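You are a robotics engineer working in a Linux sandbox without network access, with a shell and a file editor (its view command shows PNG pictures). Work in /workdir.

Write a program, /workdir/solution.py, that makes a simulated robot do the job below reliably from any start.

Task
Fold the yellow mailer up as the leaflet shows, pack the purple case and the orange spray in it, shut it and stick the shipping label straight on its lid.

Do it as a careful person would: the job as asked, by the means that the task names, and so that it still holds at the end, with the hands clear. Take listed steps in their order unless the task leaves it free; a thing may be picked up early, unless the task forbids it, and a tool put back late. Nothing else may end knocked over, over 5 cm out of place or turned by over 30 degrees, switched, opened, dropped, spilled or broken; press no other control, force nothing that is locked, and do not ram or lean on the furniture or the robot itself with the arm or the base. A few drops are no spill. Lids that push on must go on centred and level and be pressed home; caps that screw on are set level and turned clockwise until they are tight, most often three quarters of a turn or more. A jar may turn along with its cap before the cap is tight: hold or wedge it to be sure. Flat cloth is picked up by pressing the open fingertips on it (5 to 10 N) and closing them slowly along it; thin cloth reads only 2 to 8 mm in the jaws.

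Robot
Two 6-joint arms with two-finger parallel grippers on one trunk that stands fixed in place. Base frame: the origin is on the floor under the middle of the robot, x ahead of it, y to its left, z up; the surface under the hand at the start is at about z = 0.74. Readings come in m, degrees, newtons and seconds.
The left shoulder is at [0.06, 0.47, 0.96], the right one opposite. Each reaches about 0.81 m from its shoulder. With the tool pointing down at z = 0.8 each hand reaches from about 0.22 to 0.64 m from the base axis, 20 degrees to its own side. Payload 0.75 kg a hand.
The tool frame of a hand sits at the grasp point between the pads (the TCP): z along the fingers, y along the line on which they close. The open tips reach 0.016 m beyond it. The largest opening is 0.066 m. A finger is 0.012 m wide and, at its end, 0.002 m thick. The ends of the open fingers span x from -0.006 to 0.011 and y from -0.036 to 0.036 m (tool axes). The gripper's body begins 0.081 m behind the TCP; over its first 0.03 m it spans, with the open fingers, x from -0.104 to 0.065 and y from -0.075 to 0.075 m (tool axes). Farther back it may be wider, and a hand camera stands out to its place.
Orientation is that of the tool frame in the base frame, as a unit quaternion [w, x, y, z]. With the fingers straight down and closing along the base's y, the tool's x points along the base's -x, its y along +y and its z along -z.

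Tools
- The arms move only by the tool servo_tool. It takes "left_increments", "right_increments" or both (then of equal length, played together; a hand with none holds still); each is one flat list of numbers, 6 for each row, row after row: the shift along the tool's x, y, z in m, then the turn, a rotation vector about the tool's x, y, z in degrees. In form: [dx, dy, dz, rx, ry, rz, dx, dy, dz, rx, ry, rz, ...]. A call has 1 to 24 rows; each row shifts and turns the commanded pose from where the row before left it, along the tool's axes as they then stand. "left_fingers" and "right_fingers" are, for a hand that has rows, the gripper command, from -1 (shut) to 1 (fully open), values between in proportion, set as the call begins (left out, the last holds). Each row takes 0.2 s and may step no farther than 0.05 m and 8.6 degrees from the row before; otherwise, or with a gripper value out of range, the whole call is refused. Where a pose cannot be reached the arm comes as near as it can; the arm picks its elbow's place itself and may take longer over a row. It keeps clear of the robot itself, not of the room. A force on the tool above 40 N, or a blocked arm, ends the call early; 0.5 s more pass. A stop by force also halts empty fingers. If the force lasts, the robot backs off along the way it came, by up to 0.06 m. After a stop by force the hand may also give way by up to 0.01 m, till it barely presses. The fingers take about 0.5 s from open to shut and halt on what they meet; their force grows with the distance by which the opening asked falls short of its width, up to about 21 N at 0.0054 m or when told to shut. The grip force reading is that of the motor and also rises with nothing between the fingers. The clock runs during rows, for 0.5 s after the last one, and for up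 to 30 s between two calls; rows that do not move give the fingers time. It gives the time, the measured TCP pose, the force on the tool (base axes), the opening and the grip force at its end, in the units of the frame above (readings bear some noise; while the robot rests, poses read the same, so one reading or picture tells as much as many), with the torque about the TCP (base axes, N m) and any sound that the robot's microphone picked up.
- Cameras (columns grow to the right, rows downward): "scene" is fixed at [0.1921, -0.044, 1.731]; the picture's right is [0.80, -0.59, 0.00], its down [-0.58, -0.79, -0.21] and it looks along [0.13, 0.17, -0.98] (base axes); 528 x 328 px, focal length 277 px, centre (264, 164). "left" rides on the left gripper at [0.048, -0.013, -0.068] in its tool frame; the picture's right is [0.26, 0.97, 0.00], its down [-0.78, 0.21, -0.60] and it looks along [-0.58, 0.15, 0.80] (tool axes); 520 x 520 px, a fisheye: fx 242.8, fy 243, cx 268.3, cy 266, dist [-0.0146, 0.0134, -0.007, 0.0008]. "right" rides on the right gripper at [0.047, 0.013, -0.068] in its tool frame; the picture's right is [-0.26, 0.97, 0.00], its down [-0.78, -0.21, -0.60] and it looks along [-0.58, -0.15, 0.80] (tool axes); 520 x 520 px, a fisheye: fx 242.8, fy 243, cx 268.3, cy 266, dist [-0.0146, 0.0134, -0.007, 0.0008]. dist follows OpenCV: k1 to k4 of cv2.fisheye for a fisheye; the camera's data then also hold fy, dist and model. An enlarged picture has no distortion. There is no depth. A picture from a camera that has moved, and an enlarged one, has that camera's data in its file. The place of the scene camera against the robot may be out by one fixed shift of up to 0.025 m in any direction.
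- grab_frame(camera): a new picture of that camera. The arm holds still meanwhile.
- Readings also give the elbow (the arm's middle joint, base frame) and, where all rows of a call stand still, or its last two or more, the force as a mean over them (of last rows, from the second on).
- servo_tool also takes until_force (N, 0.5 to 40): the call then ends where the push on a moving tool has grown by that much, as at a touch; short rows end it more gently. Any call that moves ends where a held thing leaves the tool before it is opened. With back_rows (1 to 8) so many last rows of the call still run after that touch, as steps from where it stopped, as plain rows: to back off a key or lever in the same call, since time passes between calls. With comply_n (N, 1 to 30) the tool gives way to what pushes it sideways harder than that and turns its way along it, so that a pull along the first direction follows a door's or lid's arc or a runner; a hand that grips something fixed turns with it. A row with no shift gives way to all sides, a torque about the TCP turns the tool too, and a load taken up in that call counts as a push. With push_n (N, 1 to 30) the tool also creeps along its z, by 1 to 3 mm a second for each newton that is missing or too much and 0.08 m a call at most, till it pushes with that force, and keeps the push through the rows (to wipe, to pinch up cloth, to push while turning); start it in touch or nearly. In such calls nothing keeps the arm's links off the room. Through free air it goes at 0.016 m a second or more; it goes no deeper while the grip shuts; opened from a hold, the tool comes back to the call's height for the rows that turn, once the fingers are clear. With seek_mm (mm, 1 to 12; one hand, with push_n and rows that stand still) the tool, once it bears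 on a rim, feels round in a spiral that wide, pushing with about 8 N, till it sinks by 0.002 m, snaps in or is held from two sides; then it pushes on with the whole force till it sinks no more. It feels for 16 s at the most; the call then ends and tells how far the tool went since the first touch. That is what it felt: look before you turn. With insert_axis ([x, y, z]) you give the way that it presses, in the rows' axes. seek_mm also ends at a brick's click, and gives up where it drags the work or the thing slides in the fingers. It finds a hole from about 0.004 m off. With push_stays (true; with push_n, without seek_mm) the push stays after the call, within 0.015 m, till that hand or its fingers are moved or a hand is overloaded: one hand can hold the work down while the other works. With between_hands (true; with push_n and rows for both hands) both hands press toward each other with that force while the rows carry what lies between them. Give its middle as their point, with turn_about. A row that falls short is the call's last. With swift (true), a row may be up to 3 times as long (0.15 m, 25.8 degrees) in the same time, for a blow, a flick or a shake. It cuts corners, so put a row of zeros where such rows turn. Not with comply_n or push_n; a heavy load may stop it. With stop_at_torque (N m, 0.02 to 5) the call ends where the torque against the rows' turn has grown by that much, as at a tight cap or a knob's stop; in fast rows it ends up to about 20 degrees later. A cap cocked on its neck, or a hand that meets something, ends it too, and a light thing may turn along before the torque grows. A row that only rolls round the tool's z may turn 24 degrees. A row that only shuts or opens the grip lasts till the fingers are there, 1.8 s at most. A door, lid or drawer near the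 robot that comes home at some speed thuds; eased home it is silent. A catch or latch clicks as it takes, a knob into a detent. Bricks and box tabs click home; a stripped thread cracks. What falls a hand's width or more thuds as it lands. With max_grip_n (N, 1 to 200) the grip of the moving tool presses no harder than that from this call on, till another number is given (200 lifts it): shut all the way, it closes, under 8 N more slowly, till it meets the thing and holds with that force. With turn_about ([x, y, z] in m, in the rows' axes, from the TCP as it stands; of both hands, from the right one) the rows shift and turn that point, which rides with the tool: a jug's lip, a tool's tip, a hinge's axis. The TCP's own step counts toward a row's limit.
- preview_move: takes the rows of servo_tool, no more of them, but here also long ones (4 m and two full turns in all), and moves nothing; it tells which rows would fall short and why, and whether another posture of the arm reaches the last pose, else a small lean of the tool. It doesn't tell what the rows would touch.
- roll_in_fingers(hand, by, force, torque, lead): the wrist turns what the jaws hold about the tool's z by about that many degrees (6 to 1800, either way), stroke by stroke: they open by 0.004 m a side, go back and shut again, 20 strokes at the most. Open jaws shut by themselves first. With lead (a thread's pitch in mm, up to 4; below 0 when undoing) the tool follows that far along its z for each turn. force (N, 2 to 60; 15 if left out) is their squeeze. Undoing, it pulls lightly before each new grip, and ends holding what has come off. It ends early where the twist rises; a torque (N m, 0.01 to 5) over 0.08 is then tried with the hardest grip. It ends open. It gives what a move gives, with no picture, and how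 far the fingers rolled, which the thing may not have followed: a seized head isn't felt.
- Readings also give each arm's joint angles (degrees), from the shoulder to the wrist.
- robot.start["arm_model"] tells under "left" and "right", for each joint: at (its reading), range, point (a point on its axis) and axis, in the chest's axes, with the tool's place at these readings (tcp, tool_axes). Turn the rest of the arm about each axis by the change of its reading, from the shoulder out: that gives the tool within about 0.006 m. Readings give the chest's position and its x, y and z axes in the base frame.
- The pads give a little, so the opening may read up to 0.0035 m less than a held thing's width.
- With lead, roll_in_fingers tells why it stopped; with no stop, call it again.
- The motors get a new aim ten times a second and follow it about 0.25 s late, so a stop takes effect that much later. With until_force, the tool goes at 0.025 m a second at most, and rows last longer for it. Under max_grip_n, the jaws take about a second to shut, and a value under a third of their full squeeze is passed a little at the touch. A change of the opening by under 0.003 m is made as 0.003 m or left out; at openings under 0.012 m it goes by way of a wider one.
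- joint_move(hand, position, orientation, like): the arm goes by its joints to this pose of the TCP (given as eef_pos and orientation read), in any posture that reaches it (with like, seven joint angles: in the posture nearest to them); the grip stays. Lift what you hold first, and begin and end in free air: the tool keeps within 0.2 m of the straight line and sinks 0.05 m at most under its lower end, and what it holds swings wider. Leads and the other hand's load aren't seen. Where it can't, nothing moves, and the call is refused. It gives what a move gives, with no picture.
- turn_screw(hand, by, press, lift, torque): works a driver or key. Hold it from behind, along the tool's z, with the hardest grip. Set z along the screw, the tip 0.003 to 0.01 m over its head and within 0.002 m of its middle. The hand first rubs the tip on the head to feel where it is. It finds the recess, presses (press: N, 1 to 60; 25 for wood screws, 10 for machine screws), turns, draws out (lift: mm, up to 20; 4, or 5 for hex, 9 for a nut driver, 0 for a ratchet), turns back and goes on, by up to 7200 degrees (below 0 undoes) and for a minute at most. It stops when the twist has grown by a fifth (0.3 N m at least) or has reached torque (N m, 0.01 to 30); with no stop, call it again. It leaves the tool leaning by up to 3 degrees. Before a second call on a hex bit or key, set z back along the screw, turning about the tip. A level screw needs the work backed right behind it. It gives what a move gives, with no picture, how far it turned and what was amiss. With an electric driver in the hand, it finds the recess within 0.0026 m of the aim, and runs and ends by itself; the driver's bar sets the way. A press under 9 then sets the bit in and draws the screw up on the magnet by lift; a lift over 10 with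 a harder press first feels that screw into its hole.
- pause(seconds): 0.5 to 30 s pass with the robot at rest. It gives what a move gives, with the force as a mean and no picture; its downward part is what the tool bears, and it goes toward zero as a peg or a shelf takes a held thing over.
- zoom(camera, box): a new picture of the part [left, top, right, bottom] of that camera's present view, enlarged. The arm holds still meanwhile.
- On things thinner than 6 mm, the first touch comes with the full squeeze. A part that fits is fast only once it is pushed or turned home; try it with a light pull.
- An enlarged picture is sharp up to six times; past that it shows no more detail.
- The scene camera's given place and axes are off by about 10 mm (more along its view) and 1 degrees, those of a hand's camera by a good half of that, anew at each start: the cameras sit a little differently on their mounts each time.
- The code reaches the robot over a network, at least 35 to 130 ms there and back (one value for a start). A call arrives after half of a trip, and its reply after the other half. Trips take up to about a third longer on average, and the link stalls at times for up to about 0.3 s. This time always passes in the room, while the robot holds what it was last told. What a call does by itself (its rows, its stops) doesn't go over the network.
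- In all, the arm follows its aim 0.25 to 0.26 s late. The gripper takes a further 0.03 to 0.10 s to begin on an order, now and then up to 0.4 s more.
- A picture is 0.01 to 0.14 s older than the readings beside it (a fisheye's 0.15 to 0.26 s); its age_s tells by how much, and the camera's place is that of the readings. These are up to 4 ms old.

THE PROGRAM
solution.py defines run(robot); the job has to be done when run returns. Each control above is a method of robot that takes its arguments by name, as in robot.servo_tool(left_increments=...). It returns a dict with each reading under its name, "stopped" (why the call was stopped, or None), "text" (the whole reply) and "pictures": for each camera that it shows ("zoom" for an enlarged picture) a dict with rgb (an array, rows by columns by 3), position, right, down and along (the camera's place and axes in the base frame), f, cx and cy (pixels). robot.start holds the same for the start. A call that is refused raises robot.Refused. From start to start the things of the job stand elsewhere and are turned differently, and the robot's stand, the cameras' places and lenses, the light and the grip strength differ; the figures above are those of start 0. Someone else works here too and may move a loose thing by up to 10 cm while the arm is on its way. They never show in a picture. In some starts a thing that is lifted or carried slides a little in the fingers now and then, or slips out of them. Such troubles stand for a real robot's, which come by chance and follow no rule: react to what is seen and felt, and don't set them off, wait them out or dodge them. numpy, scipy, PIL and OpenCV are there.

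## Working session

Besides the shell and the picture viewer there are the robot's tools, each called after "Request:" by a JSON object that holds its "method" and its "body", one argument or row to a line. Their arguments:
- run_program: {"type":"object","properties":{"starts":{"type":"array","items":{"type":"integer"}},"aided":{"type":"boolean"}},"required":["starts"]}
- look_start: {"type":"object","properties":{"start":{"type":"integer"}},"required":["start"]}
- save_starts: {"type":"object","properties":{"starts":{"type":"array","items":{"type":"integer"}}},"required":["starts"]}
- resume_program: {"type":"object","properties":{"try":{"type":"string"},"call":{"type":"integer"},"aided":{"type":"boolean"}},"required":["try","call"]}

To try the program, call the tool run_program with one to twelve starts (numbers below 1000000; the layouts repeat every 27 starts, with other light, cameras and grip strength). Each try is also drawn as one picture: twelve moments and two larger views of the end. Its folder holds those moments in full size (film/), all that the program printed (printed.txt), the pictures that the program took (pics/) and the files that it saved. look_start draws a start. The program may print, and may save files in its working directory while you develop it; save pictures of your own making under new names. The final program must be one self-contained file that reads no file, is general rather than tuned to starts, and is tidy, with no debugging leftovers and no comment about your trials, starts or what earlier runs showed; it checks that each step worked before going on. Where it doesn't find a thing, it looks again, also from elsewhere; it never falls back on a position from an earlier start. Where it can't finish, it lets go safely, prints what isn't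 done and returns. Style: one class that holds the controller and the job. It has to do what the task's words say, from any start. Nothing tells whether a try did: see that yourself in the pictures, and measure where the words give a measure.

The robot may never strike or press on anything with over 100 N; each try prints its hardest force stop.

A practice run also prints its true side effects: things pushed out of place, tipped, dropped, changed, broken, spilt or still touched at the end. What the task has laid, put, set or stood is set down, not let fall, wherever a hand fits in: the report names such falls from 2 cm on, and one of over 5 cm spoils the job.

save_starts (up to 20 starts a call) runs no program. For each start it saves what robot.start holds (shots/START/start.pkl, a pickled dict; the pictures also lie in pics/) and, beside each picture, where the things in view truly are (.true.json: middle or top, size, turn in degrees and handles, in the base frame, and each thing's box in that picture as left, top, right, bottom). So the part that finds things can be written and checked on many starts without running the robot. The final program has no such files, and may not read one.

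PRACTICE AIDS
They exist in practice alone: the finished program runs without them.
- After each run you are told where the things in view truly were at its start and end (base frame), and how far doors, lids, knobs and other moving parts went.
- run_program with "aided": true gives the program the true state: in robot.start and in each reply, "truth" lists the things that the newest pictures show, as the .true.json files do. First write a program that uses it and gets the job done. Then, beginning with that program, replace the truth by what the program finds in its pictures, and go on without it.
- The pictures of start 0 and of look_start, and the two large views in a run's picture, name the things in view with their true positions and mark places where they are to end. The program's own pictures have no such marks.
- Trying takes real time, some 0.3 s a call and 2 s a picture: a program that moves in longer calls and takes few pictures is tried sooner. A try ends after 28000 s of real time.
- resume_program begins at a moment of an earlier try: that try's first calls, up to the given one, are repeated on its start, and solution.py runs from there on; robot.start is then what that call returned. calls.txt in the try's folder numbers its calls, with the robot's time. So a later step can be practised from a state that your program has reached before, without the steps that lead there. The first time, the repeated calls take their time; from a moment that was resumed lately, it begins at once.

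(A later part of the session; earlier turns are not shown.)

```bash
cd /workdir && wc -l src/*.py && cat mk.sh dv.sh
```

```text
  174 src/1_head.py
  207 src/2_arm.py
  249 src/3_see.py
  445 src/4_fold.py
  336 src/5_pack.py
 1411 total
#!/bin/sh
# mk.sh [LAST] [RESUME_RUN STEP]  -> dev build in solution.py
cd /workdir; cat src/[0-9]_*.py dev.py > solution.py
[ -n "$1" ] && [ "$1" != - ] && echo "LAST='$1'" >> solution.py
if [ -n "$2" ]; then R=$(basename $(ls -d runs/$2*)); echo "RESUME=('$R','$3')" >> solution.py; echo $R; grep "== $3 " runs/$R/dev.txt; head -3 runs/$R/calls.txt | cut -c1-150; fi
python3 -c "import ast;ast.parse(open('solution.py').read())"
#!/bin/sh
# dv.sh RUN FROMSTEP [TOSTEP]: compact dev.txt
f=$(ls -d /workdir/runs/$1* | head -1)/dev.txt
awk -v a="$2" -v b="${3:-$2}" '/^==/{if(on&&last)exit; if($2==a)on=1; if($2==b)last=1} on' $f | sed -E 's/^([0-9]+ (LOOK )?)[a-z_]+ /\1/; s/ +/ /g; s/\[ /[/g; s/ \]/]/g; s/-0\. /0 /g; s/\. / /g; s/\.\]/]/g'
```

```bash
cd /workdir && cat src/1_head.py src/2_arm.py
```

```text
"""Fold the yellow mailer, pack the purple case and the orange spray, shut it and label it.

Lengths are in millimetres and angles in degrees. The mailer's frame has its origin on the mat
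under the middle of the mailer's floor, x toward the lid and y to the left. A pose is the point
between the fingertips together with the tool's axes.
"""
import cv2
import numpy as np
from scipy.ndimage import map_coordinates
from scipy.spatial import cKDTree
from scipy.spatial.transform import Rotation

LEFT, RIGHT, SCENE = 1, -1, 0
HANDS = (LEFT, RIGHT)
NAME = {LEFT: "left", RIGHT: "right", SCENE: "scene"}

MAT = 748.0          # height of the packing mat
FEEDER = 823.0       # height of the label on its feeder
TIP = 17.0           # from the TCP to the fingertips
WRIST = 199.7        # from the wrist to the TCP
LOWEST = np.array([-173, -102, 28, -173, 6, -170])
HIGHEST = np.array([173, 68, 154, 173, 124, 170])
LEVEL = np.array([[0, 0, 1], [0, 1, 0], [-1, 0, 0.0]])

# A joint trails its command by: friction, friction that grows with the load, an offset, sag under
# the load and a drifting rest. First guesses for each joint, and how far they may be out.
TRAIL = np.array([[.17, 0, 0, 0, 0], [.9, .07, -.22, -.14, 0], [.38, .03, 0, -.1, 0],
                  [.2, 0, -.3, -.2, 0], [.12, .2, .12, -.5, 0], [.2, 0, .25, 0, 0]])
TRAIL_SPREAD = np.array([[.07, 0, .07, 0, .1], [.2, .03, .25, .04, .1], [.12, .03, .15, .08, .1],
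                         [.1, .1, .3, .3, .1], [.08, .1, .12, .2, .1], [.1, 0, .3, 0, .1]])
TRAIL_NOISE = np.array([.13, .15, .18, .4, .2, .4])

# Varied poses from which each hand looks at the mat: x, y, height, heading, dip and roll.
SURVEY = {LEFT: [(290, 270, 190, -120, 30, -100), (430, 280, 140, -140, 30, -70), (420, 140, 170, 90, 70, -70),
                 (270, 210, 200, -30, 50, 30), (280, 150, 130, -10, 50, 20), (440, 130, 130, 80, 80, -30),
                 (460, 350, 200, -90, 30, 80), (450, 240, 150, -50, 30, 100)],
          RIGHT: [(320, 10, 200, -10, 80, 0), (280, 10, 210, 10, 50, -90), (350, -20, 190, 150, 80, -60),
                  (450, -100, 170, 130, 30, 0), (330, -20, 210, 150, 40, 90), (540, -20, 140, 60, 40, -90),
                  (320, -10, 130, 70, 30, 10), (310, -130, 210, 90, 30, 80)]}


def sin(angle):
    return np.sin(np.radians(angle))


def cos(angle):
    return np.cos(np.radians(angle))


def bearing(y, x):
    return np.degrees(np.arctan2(y, x))


def wrap(angle, period=360):
    return (angle + period / 2) % period - period / 2


def rx(angle):
    c, s = cos(angle), sin(angle)
    return np.array([[1, 0, 0], [0, c, -s], [0, s, c]])


def ry(angle):
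    c, s = cos(angle), sin(angle)
    return np.array([[c, 0, s], [0, 1, 0], [-s, 0, c]])


def rz(angle):
    c, s = cos(angle), sin(angle)
    return np.array([[c, -s, 0], [s, c, 0], [0, 0, 1]])


def turn(vector):
    return Rotation.from_rotvec(np.radians(vector)).as_matrix()


def turn_of(matrix):
    return np.degrees(Rotation.from_matrix(matrix).as_rotvec())


def aim(heading, dip, roll=0):
    """Tool axes with the fingers toward a heading and dipped; unrolled, the jaws are level."""
    return rz(heading) @ ry(dip) @ rx(roll) @ LEVEL


def upright(heading, to_x=0, to_y=0):
    """Tool axes with the fingers down, leaning by some degrees toward x and y."""
    return turn([to_y, -to_x, 0]) @ aim(heading, 90)


def along(fingers, jaws):
    """Tool axes from the direction of the fingers and the line on which they close."""
    z = np.asarray(fingers, float) / np.linalg.norm(fingers)
    x = np.cross(jaws, z)
    x /= np.linalg.norm(x)
    return np.c_[x, np.cross(z, x), z]


def cut_blank():
    """Panels of the blank: parent, a point on the crease, the crease's axis and the outline."""
    def mirrored(half):
        return np.array(half + [(x, -y) for x, y in half[::-1]], float)

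    front = [(-111.4, .1), (-112.8, 5.2), (-116.7, 9.2), (-122.1, 10.8), (-122.2, 85.3), (-59, 85.3)]
    tuck = [(237, 72.7), (271.9, 72.7), (280.3, 71), (287.5, 66.2), (292.2, 59.1), (293.9, 50.7)]
    ear = np.array([(62.1, 85), (119.9, 85), (118.1, 115.2), (103.8, 140), (66, 140), (62.1, 135.6)])
    wing = np.array([(124.8, 77), (125.9, 85.9), (129.8, 94.6), (136.4, 103.7), (146.7, 113.7),
                     (160.9, 124), (173, 131.1), (211.3, 131.2), (230.6, 77)])
    outer = mirrored([(88, 60.7), (152.3, 60.7)])[:, ::-1]
    top = mirrored([(151, 56.4), (158, 56.2)])[:, ::-1]
    inner = mirrored([(158, 56.2), (219.3, 53.4), (219.3, 43.5), (222.2, 40.5), (222.2, 21.5),
                      (219.3, 18.5)])[:, ::-1]
    panels = {"floor": (None, (0, 0, 0), (0, 0, 0), mirrored([(-59, 88), (59, 88)])),
              "front": ("floor", (-59, 0, 0), (0, 1, 0), mirrored(front)),
              "back": ("floor", (59, 0, 0), (0, -1, 0), mirrored([(59, 85.3), (122.9, 85.3)])),
              "lid": ("back", (122, 0, 0), (0, -1, 0), mirrored([(122, 77.8), (237.7, 77.8)])),
              "tuck": ("lid", (237, 0, 0), (0, -1, 0), mirrored(tuck))}
    for side in HANDS:
        for name, parent, y, outline in (
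                ("front ear", "front", 85, ear * [-1, 1]), ("back ear", "back", 85, ear),
                ("wing", "lid", 77, wing), ("outer", "floor", 88, outer),
                ("top", (side, "outer"), 151, top), ("inner", (side, "top"), 158, inner)):
            panels[side, name] = (parent, (0, side * y, 0), (side, 0, 0), outline * [1, side])
    return panels


def trace_edges(panels):
    """Points along both faces' edges: where, the edge's direction and the panel's number."""
    points, tangents, owners, strips = [], [], [], []
    for number, (*_, outline) in enumerate(panels.values()):
        rims = []
        for a, b in zip(outline, np.roll(outline, -1, 0)):
            count = int(np.linalg.norm(b - a) / 3) + 1
            rim = len(points) + 2 * np.arange(count)
            for share in (np.arange(count) + .5) / count:
                points += [(*(a + (b - a) * share), face) for face in (1.5, -1.5)]
            tangents += [(*(b - a) / np.linalg.norm(b - a), 0)] * 2 * count
            owners += [number] * 2 * count
            strips.append(np.r_[rim, rim[::-1] + 1])
            rims.append(rim)
        strips += [np.concatenate(rims), np.concatenate(rims) + 1]
    return np.array(points), np.array(tangents), np.array(owners), strips


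PANELS = cut_blank()
CREASES = list(PANELS)[1:]
POINTS, TANGENTS, OWNERS, STRIPS = trace_edges(PANELS)

# What is estimated from the pictures: the mailer's place (x, y, turn), the angle of each crease,
# each arm's errors (joint zeros, camera mount, base) and the scene camera's error.
PLACE = np.arange(3)
FOLD = {name: 3 + number for number, name in enumerate(CREASES)}
RIG = {LEFT: np.arange(19, 37), RIGHT: np.arange(37, 55), SCENE: np.arange(55, 61)}
ARM_SPREAD = [2] * 6 + [6] * 3 + [.7] * 3 + [4] * 3 + [.7] * 3
SPREAD = np.array([100, 100, 5] + [.2] * len(CREASES) + ARM_SPREAD * 2 + [20] * 3 + [1.2] * 3)
COARSE, FINE = (24, 16, 16, 10, 10, 6, 4), (2.5, 1.5, 1, .8, .8)   # how far an edge may be off, pass by pass


class MailerJob:
    """The controller of both arms, what it sees, and the steps of the job."""

    def __init__(self, robot):
        self.robot = robot
        self.reading = dict(robot.start)
        self.clicks = 0
        self.belief = np.zeros(len(SPREAD))
        self.doubt = np.diag(SPREAD ** 2.0)
        self.views = []
        self.command = {side: self.joints(side) for side in HANDS}
        self.goal = dict(self.command)
        self.slack = {side: np.zeros(6) for side in HANDS}
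        self.trail = {side: TRAIL.copy() for side in HANDS}
        self.trail_doubt = {side: np.array([np.diag(s ** 2) for s in TRAIL_SPREAD]) for side in HANDS}

    # ------------------------------------------------------------------ kinematics

    @staticmethod
    def links(side, q):
        """Shoulder, elbow and wrist, the six joint axes and the tool's axes at these joints."""
        shoulder = np.array([60, side * 470, 960.0])
        upper = rz(q[0]) @ ry(q[1])
        fore = upper @ ry(q[2] - 90)
        rolled = fore @ rx(q[3])
        axes = rolled @ ry(q[4]) @ rx(q[5]) @ LEVEL
        elbow = shoulder + upper @ [60, 0, 300]
        hinges = np.array([[0, 0, 1], upper[:, 1], upper[:, 1], fore[:, 0], rolled[:, 1], axes[:, 2]])
        return shoulder, elbow, elbow + 300 * fore[:, 0], hinges, axes

    def forward(self, side, q):
        """TCP and tool axes as the robot reckons them."""
        _, _, wrist, _, axes = self.links(side, q)
        return wrist + WRIST * axes[:, 2], axes

    @staticmethod
    def inverse(side, tcp, axes):
        """Joints for a TCP as the robot reckons it, the wrist always bent the same way."""
        x, y, z = tcp - WRIST * axes[:, 2] - [60, side * 470, 960]
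        upper, crook = np.hypot(60, 300), bearing(60, 300)
        span = min(np.linalg.norm([x, y, z]), upper + 299.99)
        lift = np.degrees(np.arccos((upper ** 2 + span ** 2 - 300 ** 2) / (2 * upper * span)))
        bend = np.degrees(np.arccos((span ** 2 - upper ** 2 - 300 ** 2) / (2 * upper * 300)))
        waist, shoulder, elbow = bearing(y, x), bearing(np.hypot(x, y), z) - lift - crook, bend + crook
        m = (rz(waist) @ ry(shoulder + elbow - 90)).T @ axes @ LEVEL.T
        return np.array([waist, shoulder, elbow, bearing(m[1, 0], -m[2, 0]),
                         bearing(np.hypot(m[1, 0], m[2, 0]), m[0, 0]), bearing(m[0, 1], m[0, 2])])

    def joints(self, side):
        """The arm's present joints, taken from the finely resolved pose reading."""
        w, x, y, z = self.reading[NAME[side] + "_orientation"]
        tcp = 1000 * np.array(self.reading[NAME[side] + "_eef_pos"])
        return self.inverse(side, tcp, Rotation.from_quat([x, y, z, w]).as_matrix())

    def true_pose(self, side, q, errors=None):
        """Where the fingertips truly are at these joint readings."""
        errors = self.belief[RIG[side]] if errors is None else errors
        shoulder, _, wrist, _, axes = self.links(side, q + errors[:6])
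        base = turn(errors[15:])
        return shoulder + errors[12:15] + base @ (wrist + (WRIST + TIP) * axes[:, 2] - shoulder), base @ axes

    def joints_for(self, side, tip, axes, roll=0.0):
        """Joint readings for a true pose, the last one counted on from near `roll`.

        Where the arm would have to stretch, stoop or fold too far, the hand leans about its fingertips.
        """
        errors = self.belief[RIG[side]]
        shoulder, base = np.array([60, side * 470, 960]), turn(errors[15:])
        tip, axes = shoulder + base.T @ (tip - errors[12:15] - shoulder), base.T @ axes
        for _ in range(40):
            q = self.inverse(side, tip - TIP * axes[:, 2], axes) - errors[:6]
            if q[1] < HIGHEST[1] and LOWEST[2] < q[2] < HIGHEST[2]:
                break
            lean = np.cross(shoulder + [0, 0, 150] - tip, axes[:, 2])
            axes = turn((.5 if q[2] < HIGHEST[2] else -.5) * lean / np.linalg.norm(lean)) @ axes
        q[5] = roll + wrap(q[5] - roll)
        if (q < LOWEST)[:5].any() or (q > HIGHEST)[:5].any():
            raise RuntimeError(f"the {NAME[side]} arm cannot take that posture")
        return q

    def pose(self, side):
        return self.true_pose(side, self.joints(side))

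    def aimed(self, side):
        return self.true_pose(side, self.goal[side])

    def opening(self, side):
        return 1000 * self.reading[NAME[side] + "_opening"]

    def holds_card(self, side):
        return 1 < self.opening(side) < 6

    # ------------------------------------------------------------------ soft joints

    def trail_terms(self, side, q):
        shoulder, elbow, wrist, hinges, axes = self.links(side, q)
        pivots = np.array([shoulder, shoulder, elbow, wrist, wrist, wrist])
        load = -np.array([0, 6.5, 3.6, 0, 0, 0])
        for mass, centre, carried in ((.8, shoulder + .68 * (elbow - shoulder), 2),
                                      (.73, elbow + .62 * (wrist - elbow), 3),
                                      (.95, wrist + axes @ [-13, 0, 105], 6)):
            torque = (hinges * np.cross(centre - pivots, [0, 0, -.00981 * mass])).sum(1)
            load[:carried] += torque[:carried]
        slack = self.slack[side]
        bearing_load = np.where([0, 1, 1, 0, 0, 0], load, abs(load))
        return np.c_[slack, slack * bearing_load, np.ones(6), load, np.ones(6)]

    def lead(self, side, q):
        """How far the command must lead for the joints to come to rest at q."""
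        return (self.trail_terms(side, q) * self.trail[side]).sum(1)

    def learn_trail(self, side, travelled):
        """Refine the lead from where the arm came to rest in free air."""
        q = self.joints(side)
        kept = np.exp(-travelled / 25)
        fade = np.array([1, 1, 1, 1, kept])
        for joint, terms in enumerate(self.trail_terms(side, q)):
            weights, doubt = self.trail[side][joint], self.trail_doubt[side][joint]
            weights *= fade
            doubt *= np.outer(fade, fade)
            doubt[4, 4] += (1 - kept ** 2) * .15 ** 2 + .03 ** 2
            if abs(self.slack[side][joint]) == 1:
                gain = doubt @ terms / (terms @ doubt @ terms + TRAIL_NOISE[joint] ** 2)
                weights += gain * np.clip(self.command[side][joint] - q[joint] - terms @ weights, -.8, .8)
                doubt -= np.outer(gain, terms @ doubt)

    # ------------------------------------------------------------------ motion

    def call(self, control, **arguments):
        reply = getattr(self.robot, control)(**arguments)
        self.reading.update(reply)
        self.clicks += sum(line.count("click") for line in reply["text"].splitlines() if "heard" in line)
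        return reply

    def wait(self, seconds):
        self.call("pause", seconds=seconds)

    def row(self, side, start, end):
        (p, a), (r, b) = self.forward(side, start), self.forward(side, end)
        return np.r_[a.T @ (r - p) / 1000, turn_of(a.T @ b)]

    def send(self, queue, openings):
        """Play joint commands as servo rows, going on where only the grip's watch ends a call."""
        fingers = {NAME[side] + "_fingers": width / 33 - 1 for side, width in openings.items()}
        restarts = 0
        while queue:
            rows, origin = {side: [] for side in queue[0]}, []
            for number, commands in enumerate(queue):
                whole = [self.row(side, self.command[side], q) for side, q in commands.items()]
                parts = 1 + int(max(max(np.linalg.norm(r[:3]) / .046, np.linalg.norm(r[3:]) / 8.2) for r in whole))
                if len(origin) + parts > 24:
                    break
                for side, q in commands.items():
                    stations = np.linspace(self.command[side], q, parts + 1)
                    rows[side] += [self.row(side, a, b) for a, b in zip(stations, stations[1:])]
                    self.command[side] = q
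                origin += [number] * parts
            increments = {NAME[side] + "_increments": np.ravel(r).tolist() for side, r in rows.items()}
            reply = self.call("servo_tool", **increments, **fingers)
            done, stop = origin[-1] + 1, reply["stopped"]
            if stop or "out of reach" in reply["text"]:
                queue = [{**self.command, **commands} for commands in queue]
                self.command = {side: self.joints(side) for side in HANDS}
                restarts += 1
                if not stop or "left the tool" not in stop or restarts > 3:
                    self.goal = dict(self.command)
                    raise RuntimeError(stop or "a pose was out of reach")
                done = origin[int(stop.split("row ")[1].split()[0]) - 1]
            queue = queue[done:]

    def play(self, tracks, openings, free):
        """Run the arms along their joint tracks, each command leading by what the joint trails."""
        start, queue = dict(self.goal), []
        for number in range(max(map(len, tracks.values()))):
            queue.append({})
            for side, track in tracks.items():
                before = np.clip(self.goal[side], LOWEST, HIGHEST)
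                self.goal[side] = track[min(number, len(track) - 1)]
                q = np.clip(self.goal[side], LOWEST, HIGHEST)
                self.slack[side] = np.clip(self.slack[side] + (q - before) / .15, -1, 1)
                queue[-1][side] = q + self.lead(side, q)
        self.send(queue, {side: width for side, width in openings.items() if width is not None})
        for side in tracks if free else ():
            self.learn_trail(side, abs(self.goal[side] - start[side]).max())

    def line(self, side, poses, step, swivel=6):
        """Joint track along straight lines through the poses."""
        (tip, axes), track = self.aimed(side), [self.goal[side]]
        for end, end_axes in poses:
            swing = turn_of(axes.T @ end_axes)
            count = int(max(np.linalg.norm(end - tip) / step, np.linalg.norm(swing) / swivel) - 1e-6) + 1
            for share in np.arange(1, count + 1) / count:
                track.append(self.joints_for(side, tip + (end - tip) * share, axes @ turn(swing * share), track[-1][5]))
            tip, axes = end, end_axes
        if abs(np.diff(track, axis=0)).max() > 45:
            raise RuntimeError(f"the {NAME[side]} wrist cannot follow that line")
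        return track[1:]

    def move(self, side, *poses, opening=None, step=25, swivel=6, free=False):
        """Straight moves of one hand; `free` says that it ends without load."""
        self.play({side: self.line(side, poses, step, swivel)}, {side: opening}, free)

    def move_both(self, left, right, step=25, swivel=6, free=False):
        self.play({LEFT: self.line(LEFT, left, step, swivel), RIGHT: self.line(RIGHT, right, step, swivel)}, {}, free)

    def travel(self, side, pose, opening=None, roll=0.0):
        """A move by the joints through free air, for changes of posture."""
        start, end = np.clip(self.goal[side], LOWEST, HIGHEST), self.joints_for(side, *pose, roll)
        way = np.linspace(start, np.clip(end, LOWEST, HIGHEST), 11)
        rows = np.array([self.row(side, a, b) for a, b in zip(way, way[1:])])
        count = 1 + int(max(10 * np.linalg.norm(rows[:, :3], axis=1).max() / .03,
                            10 * np.linalg.norm(rows[:, 3:], axis=1).max() / 7.5, abs(end - start).max() / 10))
        self.play({side: list(np.linspace(start, end, count + 1)[1:])}, {side: opening}, True)

    def grip(self, side, opening):
        self.play({side: [self.goal[side]]}, {side: opening}, False)

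    def back_off(self, side, distance, rise=0):
        """Withdraw along the fingers, then upward."""
        tip, axes = self.aimed(side)
        tip = tip - distance * axes[:, 2]
        self.move(side, (tip, axes), (tip + [0, 0, rise], axes), free=True)
```

```bash
cd /workdir && cat src/3_see.py
```

```text
    # ------------------------------------------------------------------ the mailer's model

    @property
    def place(self):
        return self.belief[PLACE]

    def fold(self, crease):
        return self.belief[FOLD[crease]]

    def at(self, point, axes, pad=0.0, edge=3.5):
        """The pose that brings a spot of the fingertips to a point of the mailer's frame.

        The spot lies `pad` along the jaws' line and `edge` across it.
        """
        x, y, yaw = self.place
        axes = rz(yaw) @ axes
        return [x, y, MAT] + rz(yaw) @ np.asarray(point, float) - axes @ [edge, pad, 0], axes

    def in_mailer(self, point):
        x, y, yaw = self.place
        return (np.asarray(point) - [x, y, MAT]) @ rz(yaw)

    @staticmethod
    def panel_frames(belief):
        """Rotation and shift that carry each panel from the flat blank to where it is."""
        frames = {"floor": (rz(belief[2]), np.array([*belief[:2], MAT + 1.5]))}
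        for name in CREASES:
            parent, pivot, axis, _ = PANELS[name]
            (axes, shift), bend = frames[parent], turn(np.multiply(axis, belief[FOLD[name]]))
            frames[name] = (axes @ bend, shift + axes @ (pivot - bend @ pivot))
        return frames

    def on(self, panel, x, y, folds):
        """A point of the flat blank in the mailer's frame, were these creases so folded."""
        belief = self.belief.copy()
        belief[[FOLD[name] for name in folds]] = list(folds.values())
        axes, shift = self.panel_frames(belief)[panel]
        return self.in_mailer(axes @ [x, y, 0] + shift)

    def edge_points(self, belief):
        axes, shifts = (np.array(part)[OWNERS] for part in zip(*self.panel_frames(belief).values()))
        return np.einsum("nij,nj->ni", axes, POINTS) + shifts, np.einsum("nij,nj->ni", axes, TANGENTS)

    # ------------------------------------------------------------------ pictures

    def make_view(self, camera, picture):
        """A picture with its colour masks and the points where yellow card meets the green mat."""
        u, _, v = np.linalg.svd(np.c_[picture["right"], picture["down"], picture["along"]])
        view = dict(picture, camera=camera, told=(1000 * np.array(picture["position"]), u @ v))
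        if camera != SCENE:
            view["joints"] = self.joints(camera)
        rgb = cv2.GaussianBlur(picture["rgb"].astype(np.float32), (0, 0), .8)
        hue, saturation, value = view["hsv"] = cv2.split(cv2.cvtColor(rgb, cv2.COLOR_RGB2HSV))
        view["yellow"] = (hue > 30) & (hue < 62) & (saturation > .45) & (value > 40)
        view["green"] = (hue > 95) & (hue < 185) & (saturation > .2) & (value > 22) & (value < 190)
        warmth = rgb[..., 0] - rgb[..., 2]
        slope = np.dstack([cv2.Sobel(warmth, cv2.CV_32F, 1 - k, k) / 8 for k in (0, 1)])
        steep = np.linalg.norm(slope, axis=2)
        rows, columns = np.nonzero(steep > 6)
        spots, peak = np.c_[columns, rows].astype(float), steep[rows, columns]
        inward = slope[rows, columns] / peak[:, None]
        before, after = self.sample(steep, spots - inward, 1), self.sample(steep, spots + inward, 1)
        keep = ((peak >= before) & (peak > after) & self.sample(view["yellow"], spots + 3 * inward)
                & self.sample(view["green"], spots - 3.5 * inward))
        offset = (before - after)[keep] / (before - 2 * peak + after)[keep] / 2
        view["spots"], view["inward"] = spots[keep] + inward[keep] * offset[:, None], inward[keep]
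        return view

    @staticmethod
    def sample(image, pixels, order=0):
        return map_coordinates(image, [pixels[..., 1], pixels[..., 0]], order=order)

    def photograph(self, camera, points=None):
        """A new view; the scene camera enlarges the part around the points, or around the mailer."""
        if camera != SCENE:
            return self.make_view(camera, self.call("grab_frame", camera=NAME[camera])["pictures"][NAME[camera]])
        points = self.edge_points(self.belief)[0] if points is None else points
        pixels = self.project(self.overview, self.camera_pose(self.overview), points)
        size = self.overview["rgb"].shape[1::-1]
        low = np.clip(pixels.min(0) - 14, 0, np.subtract(size, 50))
        high = np.clip(pixels.max(0) + 14, low + 50, size)
        box = [int(edge) for edge in (*low, *high)]
        return self.make_view(SCENE, self.call("zoom", camera="scene", box=box)["pictures"]["zoom"])

    def camera_pose(self, view, belief=None):
        """Where the camera of a view truly was."""
        errors = (self.belief if belief is None else belief)[RIG[view["camera"]]]
        position, axes = view["told"]
        if view["camera"] == SCENE:
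            return position + errors[:3], turn(errors[3:]) @ axes
        tcp, told = self.forward(view["camera"], view["joints"])
        tip, tool = self.true_pose(view["camera"], view["joints"], errors)
        mount = told.T @ (position - tcp) - [0, 0, TIP] + errors[6:9]
        return tip + tool @ mount, tool @ turn(errors[9:12]) @ told.T @ axes

    @staticmethod
    def project(view, pose, points):
        x, y, z = np.moveaxis((points - pose[0]) @ pose[1], -1, 0)
        if "dist" in view:
            radius = np.hypot(x, y) + 1e-9
            angle = np.arctan2(radius, z)
            scale = angle * np.polyval([*view["dist"][::-1], 1], np.minimum(angle, 1.5) ** 2) / radius
        else:
            scale = 1 / np.maximum(z, 1)
        return np.stack([view["cx"] + view["f"] * scale * x, view["cy"] + view.get("fy", view["f"]) * scale * y], -1)

    def plan_view(self, view, centre, height, reach, pitch=1.0):
        """The pixels of a level square around a centre; rows run along x, columns along y."""
        steps = np.arange(-reach, reach + pitch, pitch)
        x, y = np.meshgrid(centre[0] + steps, centre[1] + steps, indexing="ij")
        grid = np.dstack([x, y, np.full_like(x, height)])
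        return grid, self.project(view, self.camera_pose(view), grid)

    # ------------------------------------------------------------------ following the mailer

    def silhouette(self, view, pose, points, tangents):
        """Which edge points bound the mailer in a view, their pixels and the inward direction."""
        pixels = self.project(view, pose, points)
        height, width = view["yellow"].shape
        mask = np.zeros((2 * height, 2 * width), np.uint8)
        corners = np.clip(16 * pixels, -3e4, 3e4).round().astype(np.int32)
        for strip in STRIPS:
            cv2.fillPoly(mask, [corners[strip]], 1, shift=3)
        normal = (self.project(view, pose, points + tangents) - pixels) @ [[0, 1], [-1, 0]]
        normal /= np.linalg.norm(normal, axis=1, keepdims=True) + 1e-9
        ahead, behind = (self.sample(mask, 2 * pixels + k * normal).astype(int) for k in (2.2, -2.2))
        framed = ((pixels > 3) & (pixels < (width - 4, height - 4))).all(1)
        chosen = np.nonzero(framed & (ahead != behind))[0]
        return chosen, pixels[chosen], (normal * (ahead - behind)[:, None])[chosen]

    def twists(self, view, belief, frames):
        """How each estimated value moves each panel against the camera: shift and turn a unit."""
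        twists = np.zeros((len(PANELS), 6, len(belief)))
        degree = np.radians(1)
        twists[:, 0, 0] = twists[:, 1, 1] = 1
        twists[:, :, 2] = degree * np.array([belief[1], -belief[0], 0, 0, 0, 1])
        for number, name in enumerate(PANELS):
            while name != "floor":
                parent, pivot, axis, _ = PANELS[name]
                axes, shift = frames[parent]
                spin = degree * axes @ axis
                twists[number, :, FOLD[name]] = np.r_[np.cross(axes @ pivot + shift, spin), spin]
                name = parent
        position, axes = self.camera_pose(view, belief)
        for index in RIG[view["camera"]]:
            moved, turned = self.camera_pose(view, belief + .01 * (np.arange(len(belief)) == index))
            spin = 100 * degree * turn_of(turned @ axes.T)
            twists[:, :, index] = -np.r_[100 * (moved - position) + np.cross(position, spin), spin]
        return twists

    def evidence(self, view, belief, tolerance):
        """Normal equations that draw the model's outline onto the outline in one view."""
        pose = self.camera_pose(view, belief)
        points, tangents = self.edge_points(belief)
        chosen, pixels, inward = self.silhouette(view, pose, points, tangents)
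        if min(len(chosen), len(view["spots"])) < 30:
            return 0, 0
        gap, match = cKDTree(np.c_[pixels, 25 * inward]).query(np.c_[view["spots"], 25 * view["inward"]])
        points, pixels, inward, owners = points[chosen[match]], pixels[match], inward[match], OWNERS[chosen[match]]
        miss = ((view["spots"] - pixels) * inward).sum(1)
        scale = view["f"] / np.linalg.norm(points - pose[0], axis=1)
        allowed = np.maximum(tolerance * scale, 1)
        weight = (gap < 3 * allowed + 3 * scale + 8) / (1 + (miss / allowed) ** 2) ** 2 / (4 * allowed ** 2 + scale ** 2)
        pull = np.stack([((self.project(view, pose, points + unit) - pixels) * inward).sum(1) for unit in np.eye(3)], 1)
        twists = self.twists(view, belief, self.panel_frames(belief))
        slopes = np.einsum("ni,nij->nj", np.c_[pull, np.cross(points, pull)], twists[owners])
        # Each picture has a small error of its own: the camera's shift and turn, and an edge bias.
        own = np.c_[.4 * pull, np.radians(.03 if view["camera"] == SCENE else .1) * np.cross(points - pose[0], pull),
                    np.full(len(pull), .5)]
        table = np.c_[slopes, miss]
        shared = table.T @ (own * weight[:, None])
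        normal = (table.T @ (table * weight[:, None])
                  - shared @ np.linalg.solve(own.T @ (own * weight[:, None]) + np.eye(7), shared.T))
        return normal[:-1, :-1], normal[:-1, -1]

    def agreement(self, belief):
        """Share of the outline, where nothing hides it, with card inside and mat outside."""
        points, tangents = self.edge_points(belief)
        right = seen = 0
        for view in self.views:
            pose = self.camera_pose(view, belief)
            chosen, pixels, inward = self.silhouette(view, pose, points, tangents)
            reach = inward * (2 + 2 * view["f"] / np.linalg.norm(points[chosen] - pose[0], axis=1))[:, None]
            (card_in, card_out), (mat_in, mat_out) = (
                [self.sample(view[colour], pixels + k * reach) for k in (1, -1)] for colour in ("yellow", "green"))
            right += (card_in & mat_out).sum()
            seen += (card_in & mat_out | mat_in | card_out).sum()
        return right / (seen + 30)

    def refine(self, start, doubt, tolerances=COARSE + FINE):
        """Fit the estimate to the views from a starting point; gives it, its doubt and its worth."""
        belief, prior = start.copy(), np.linalg.inv(doubt)
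        for tolerance in tolerances:
            normal, pull = prior, prior @ (self.belief - belief)
            for view in self.views:
                more, further = self.evidence(view, belief, tolerance)
                normal, pull = normal + more, pull + further
            belief = belief + np.linalg.solve(normal, pull)
        return belief, np.linalg.inv(normal), self.agreement(belief)

    def search(self, reach):
        """The estimate moved to the place at which the mailer covers the most yellow."""
        points = self.edge_points(self.belief)[0]
        middles = np.array([points[OWNERS == number].mean(0) for number in range(len(PANELS))])
        probes = self.in_mailer(np.r_[points[::23], (points + middles[OWNERS])[::41] / 2])
        steps = np.arange(-reach, reach + 1, 10)
        shifts = np.array([(x, y, 0) for x in steps for y in steps]) + [*self.place[:2], MAT]
        maps = [cv2.GaussianBlur(view["yellow"] - 1.0 * view["green"], (0, 0), 2) for view in self.views]
        best, found = -np.inf, self.belief.copy()
        for yaw in self.place[2] + np.arange(-32, 33, 8):
            spread = shifts[:, None] + probes @ rz(yaw).T
            score = sum(self.sample(image, self.project(view, self.camera_pose(view), spread)).sum(1)
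                        for view, image in zip(self.views, maps))
            if score.max() > best:
                best, found[PLACE] = score.max(), (*shifts[score.argmax(), :2], yaw)
        return found

    def update(self, loose, still=False):
        """Take the views into the estimate; `loose` creases may be far from where they are believed."""
        spread = np.zeros(len(SPREAD))
        if not still:
            spread[PLACE], spread[list(FOLD.values())] = (15, 15, 4), 1
            spread[[FOLD[name] for name in loose]] = 12
        doubt = self.doubt + np.diag(spread ** 2)
        fits = [self.refine(self.belief, doubt)]
        if fits[0][2] < .8:
            for name in loose:
                for change in (-30, 30):
                    start = max(fits, key=lambda fit: fit[2])[0].copy()
                    start[FOLD[name]] = self.fold(name) + change
                    fits.append(self.refine(start, doubt))
        if max(fit[2] for fit in fits) < .8:
            doubt[PLACE, PLACE] += np.square([0, 0, 0] if still else [80, 80, 20])
            fits.append(self.refine(self.search(140), doubt))
        belief, doubt, worth = max(fits, key=lambda fit: fit[2])
        if worth > .6:
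            self.belief, self.doubt = belief, doubt
        return worth > .6

    def look(self, expected=None):
        """Find the mailer anew, given what has been done to it since the last look."""
        expected = expected or {}
        self.belief[[FOLD[name] for name in expected]] = list(expected.values())
        for _ in range(2):
            self.views = [self.photograph(camera) for camera in (SCENE, *HANDS)]
            if self.update(expected):
                return
        raise RuntimeError("the mailer does not look as it should")
```

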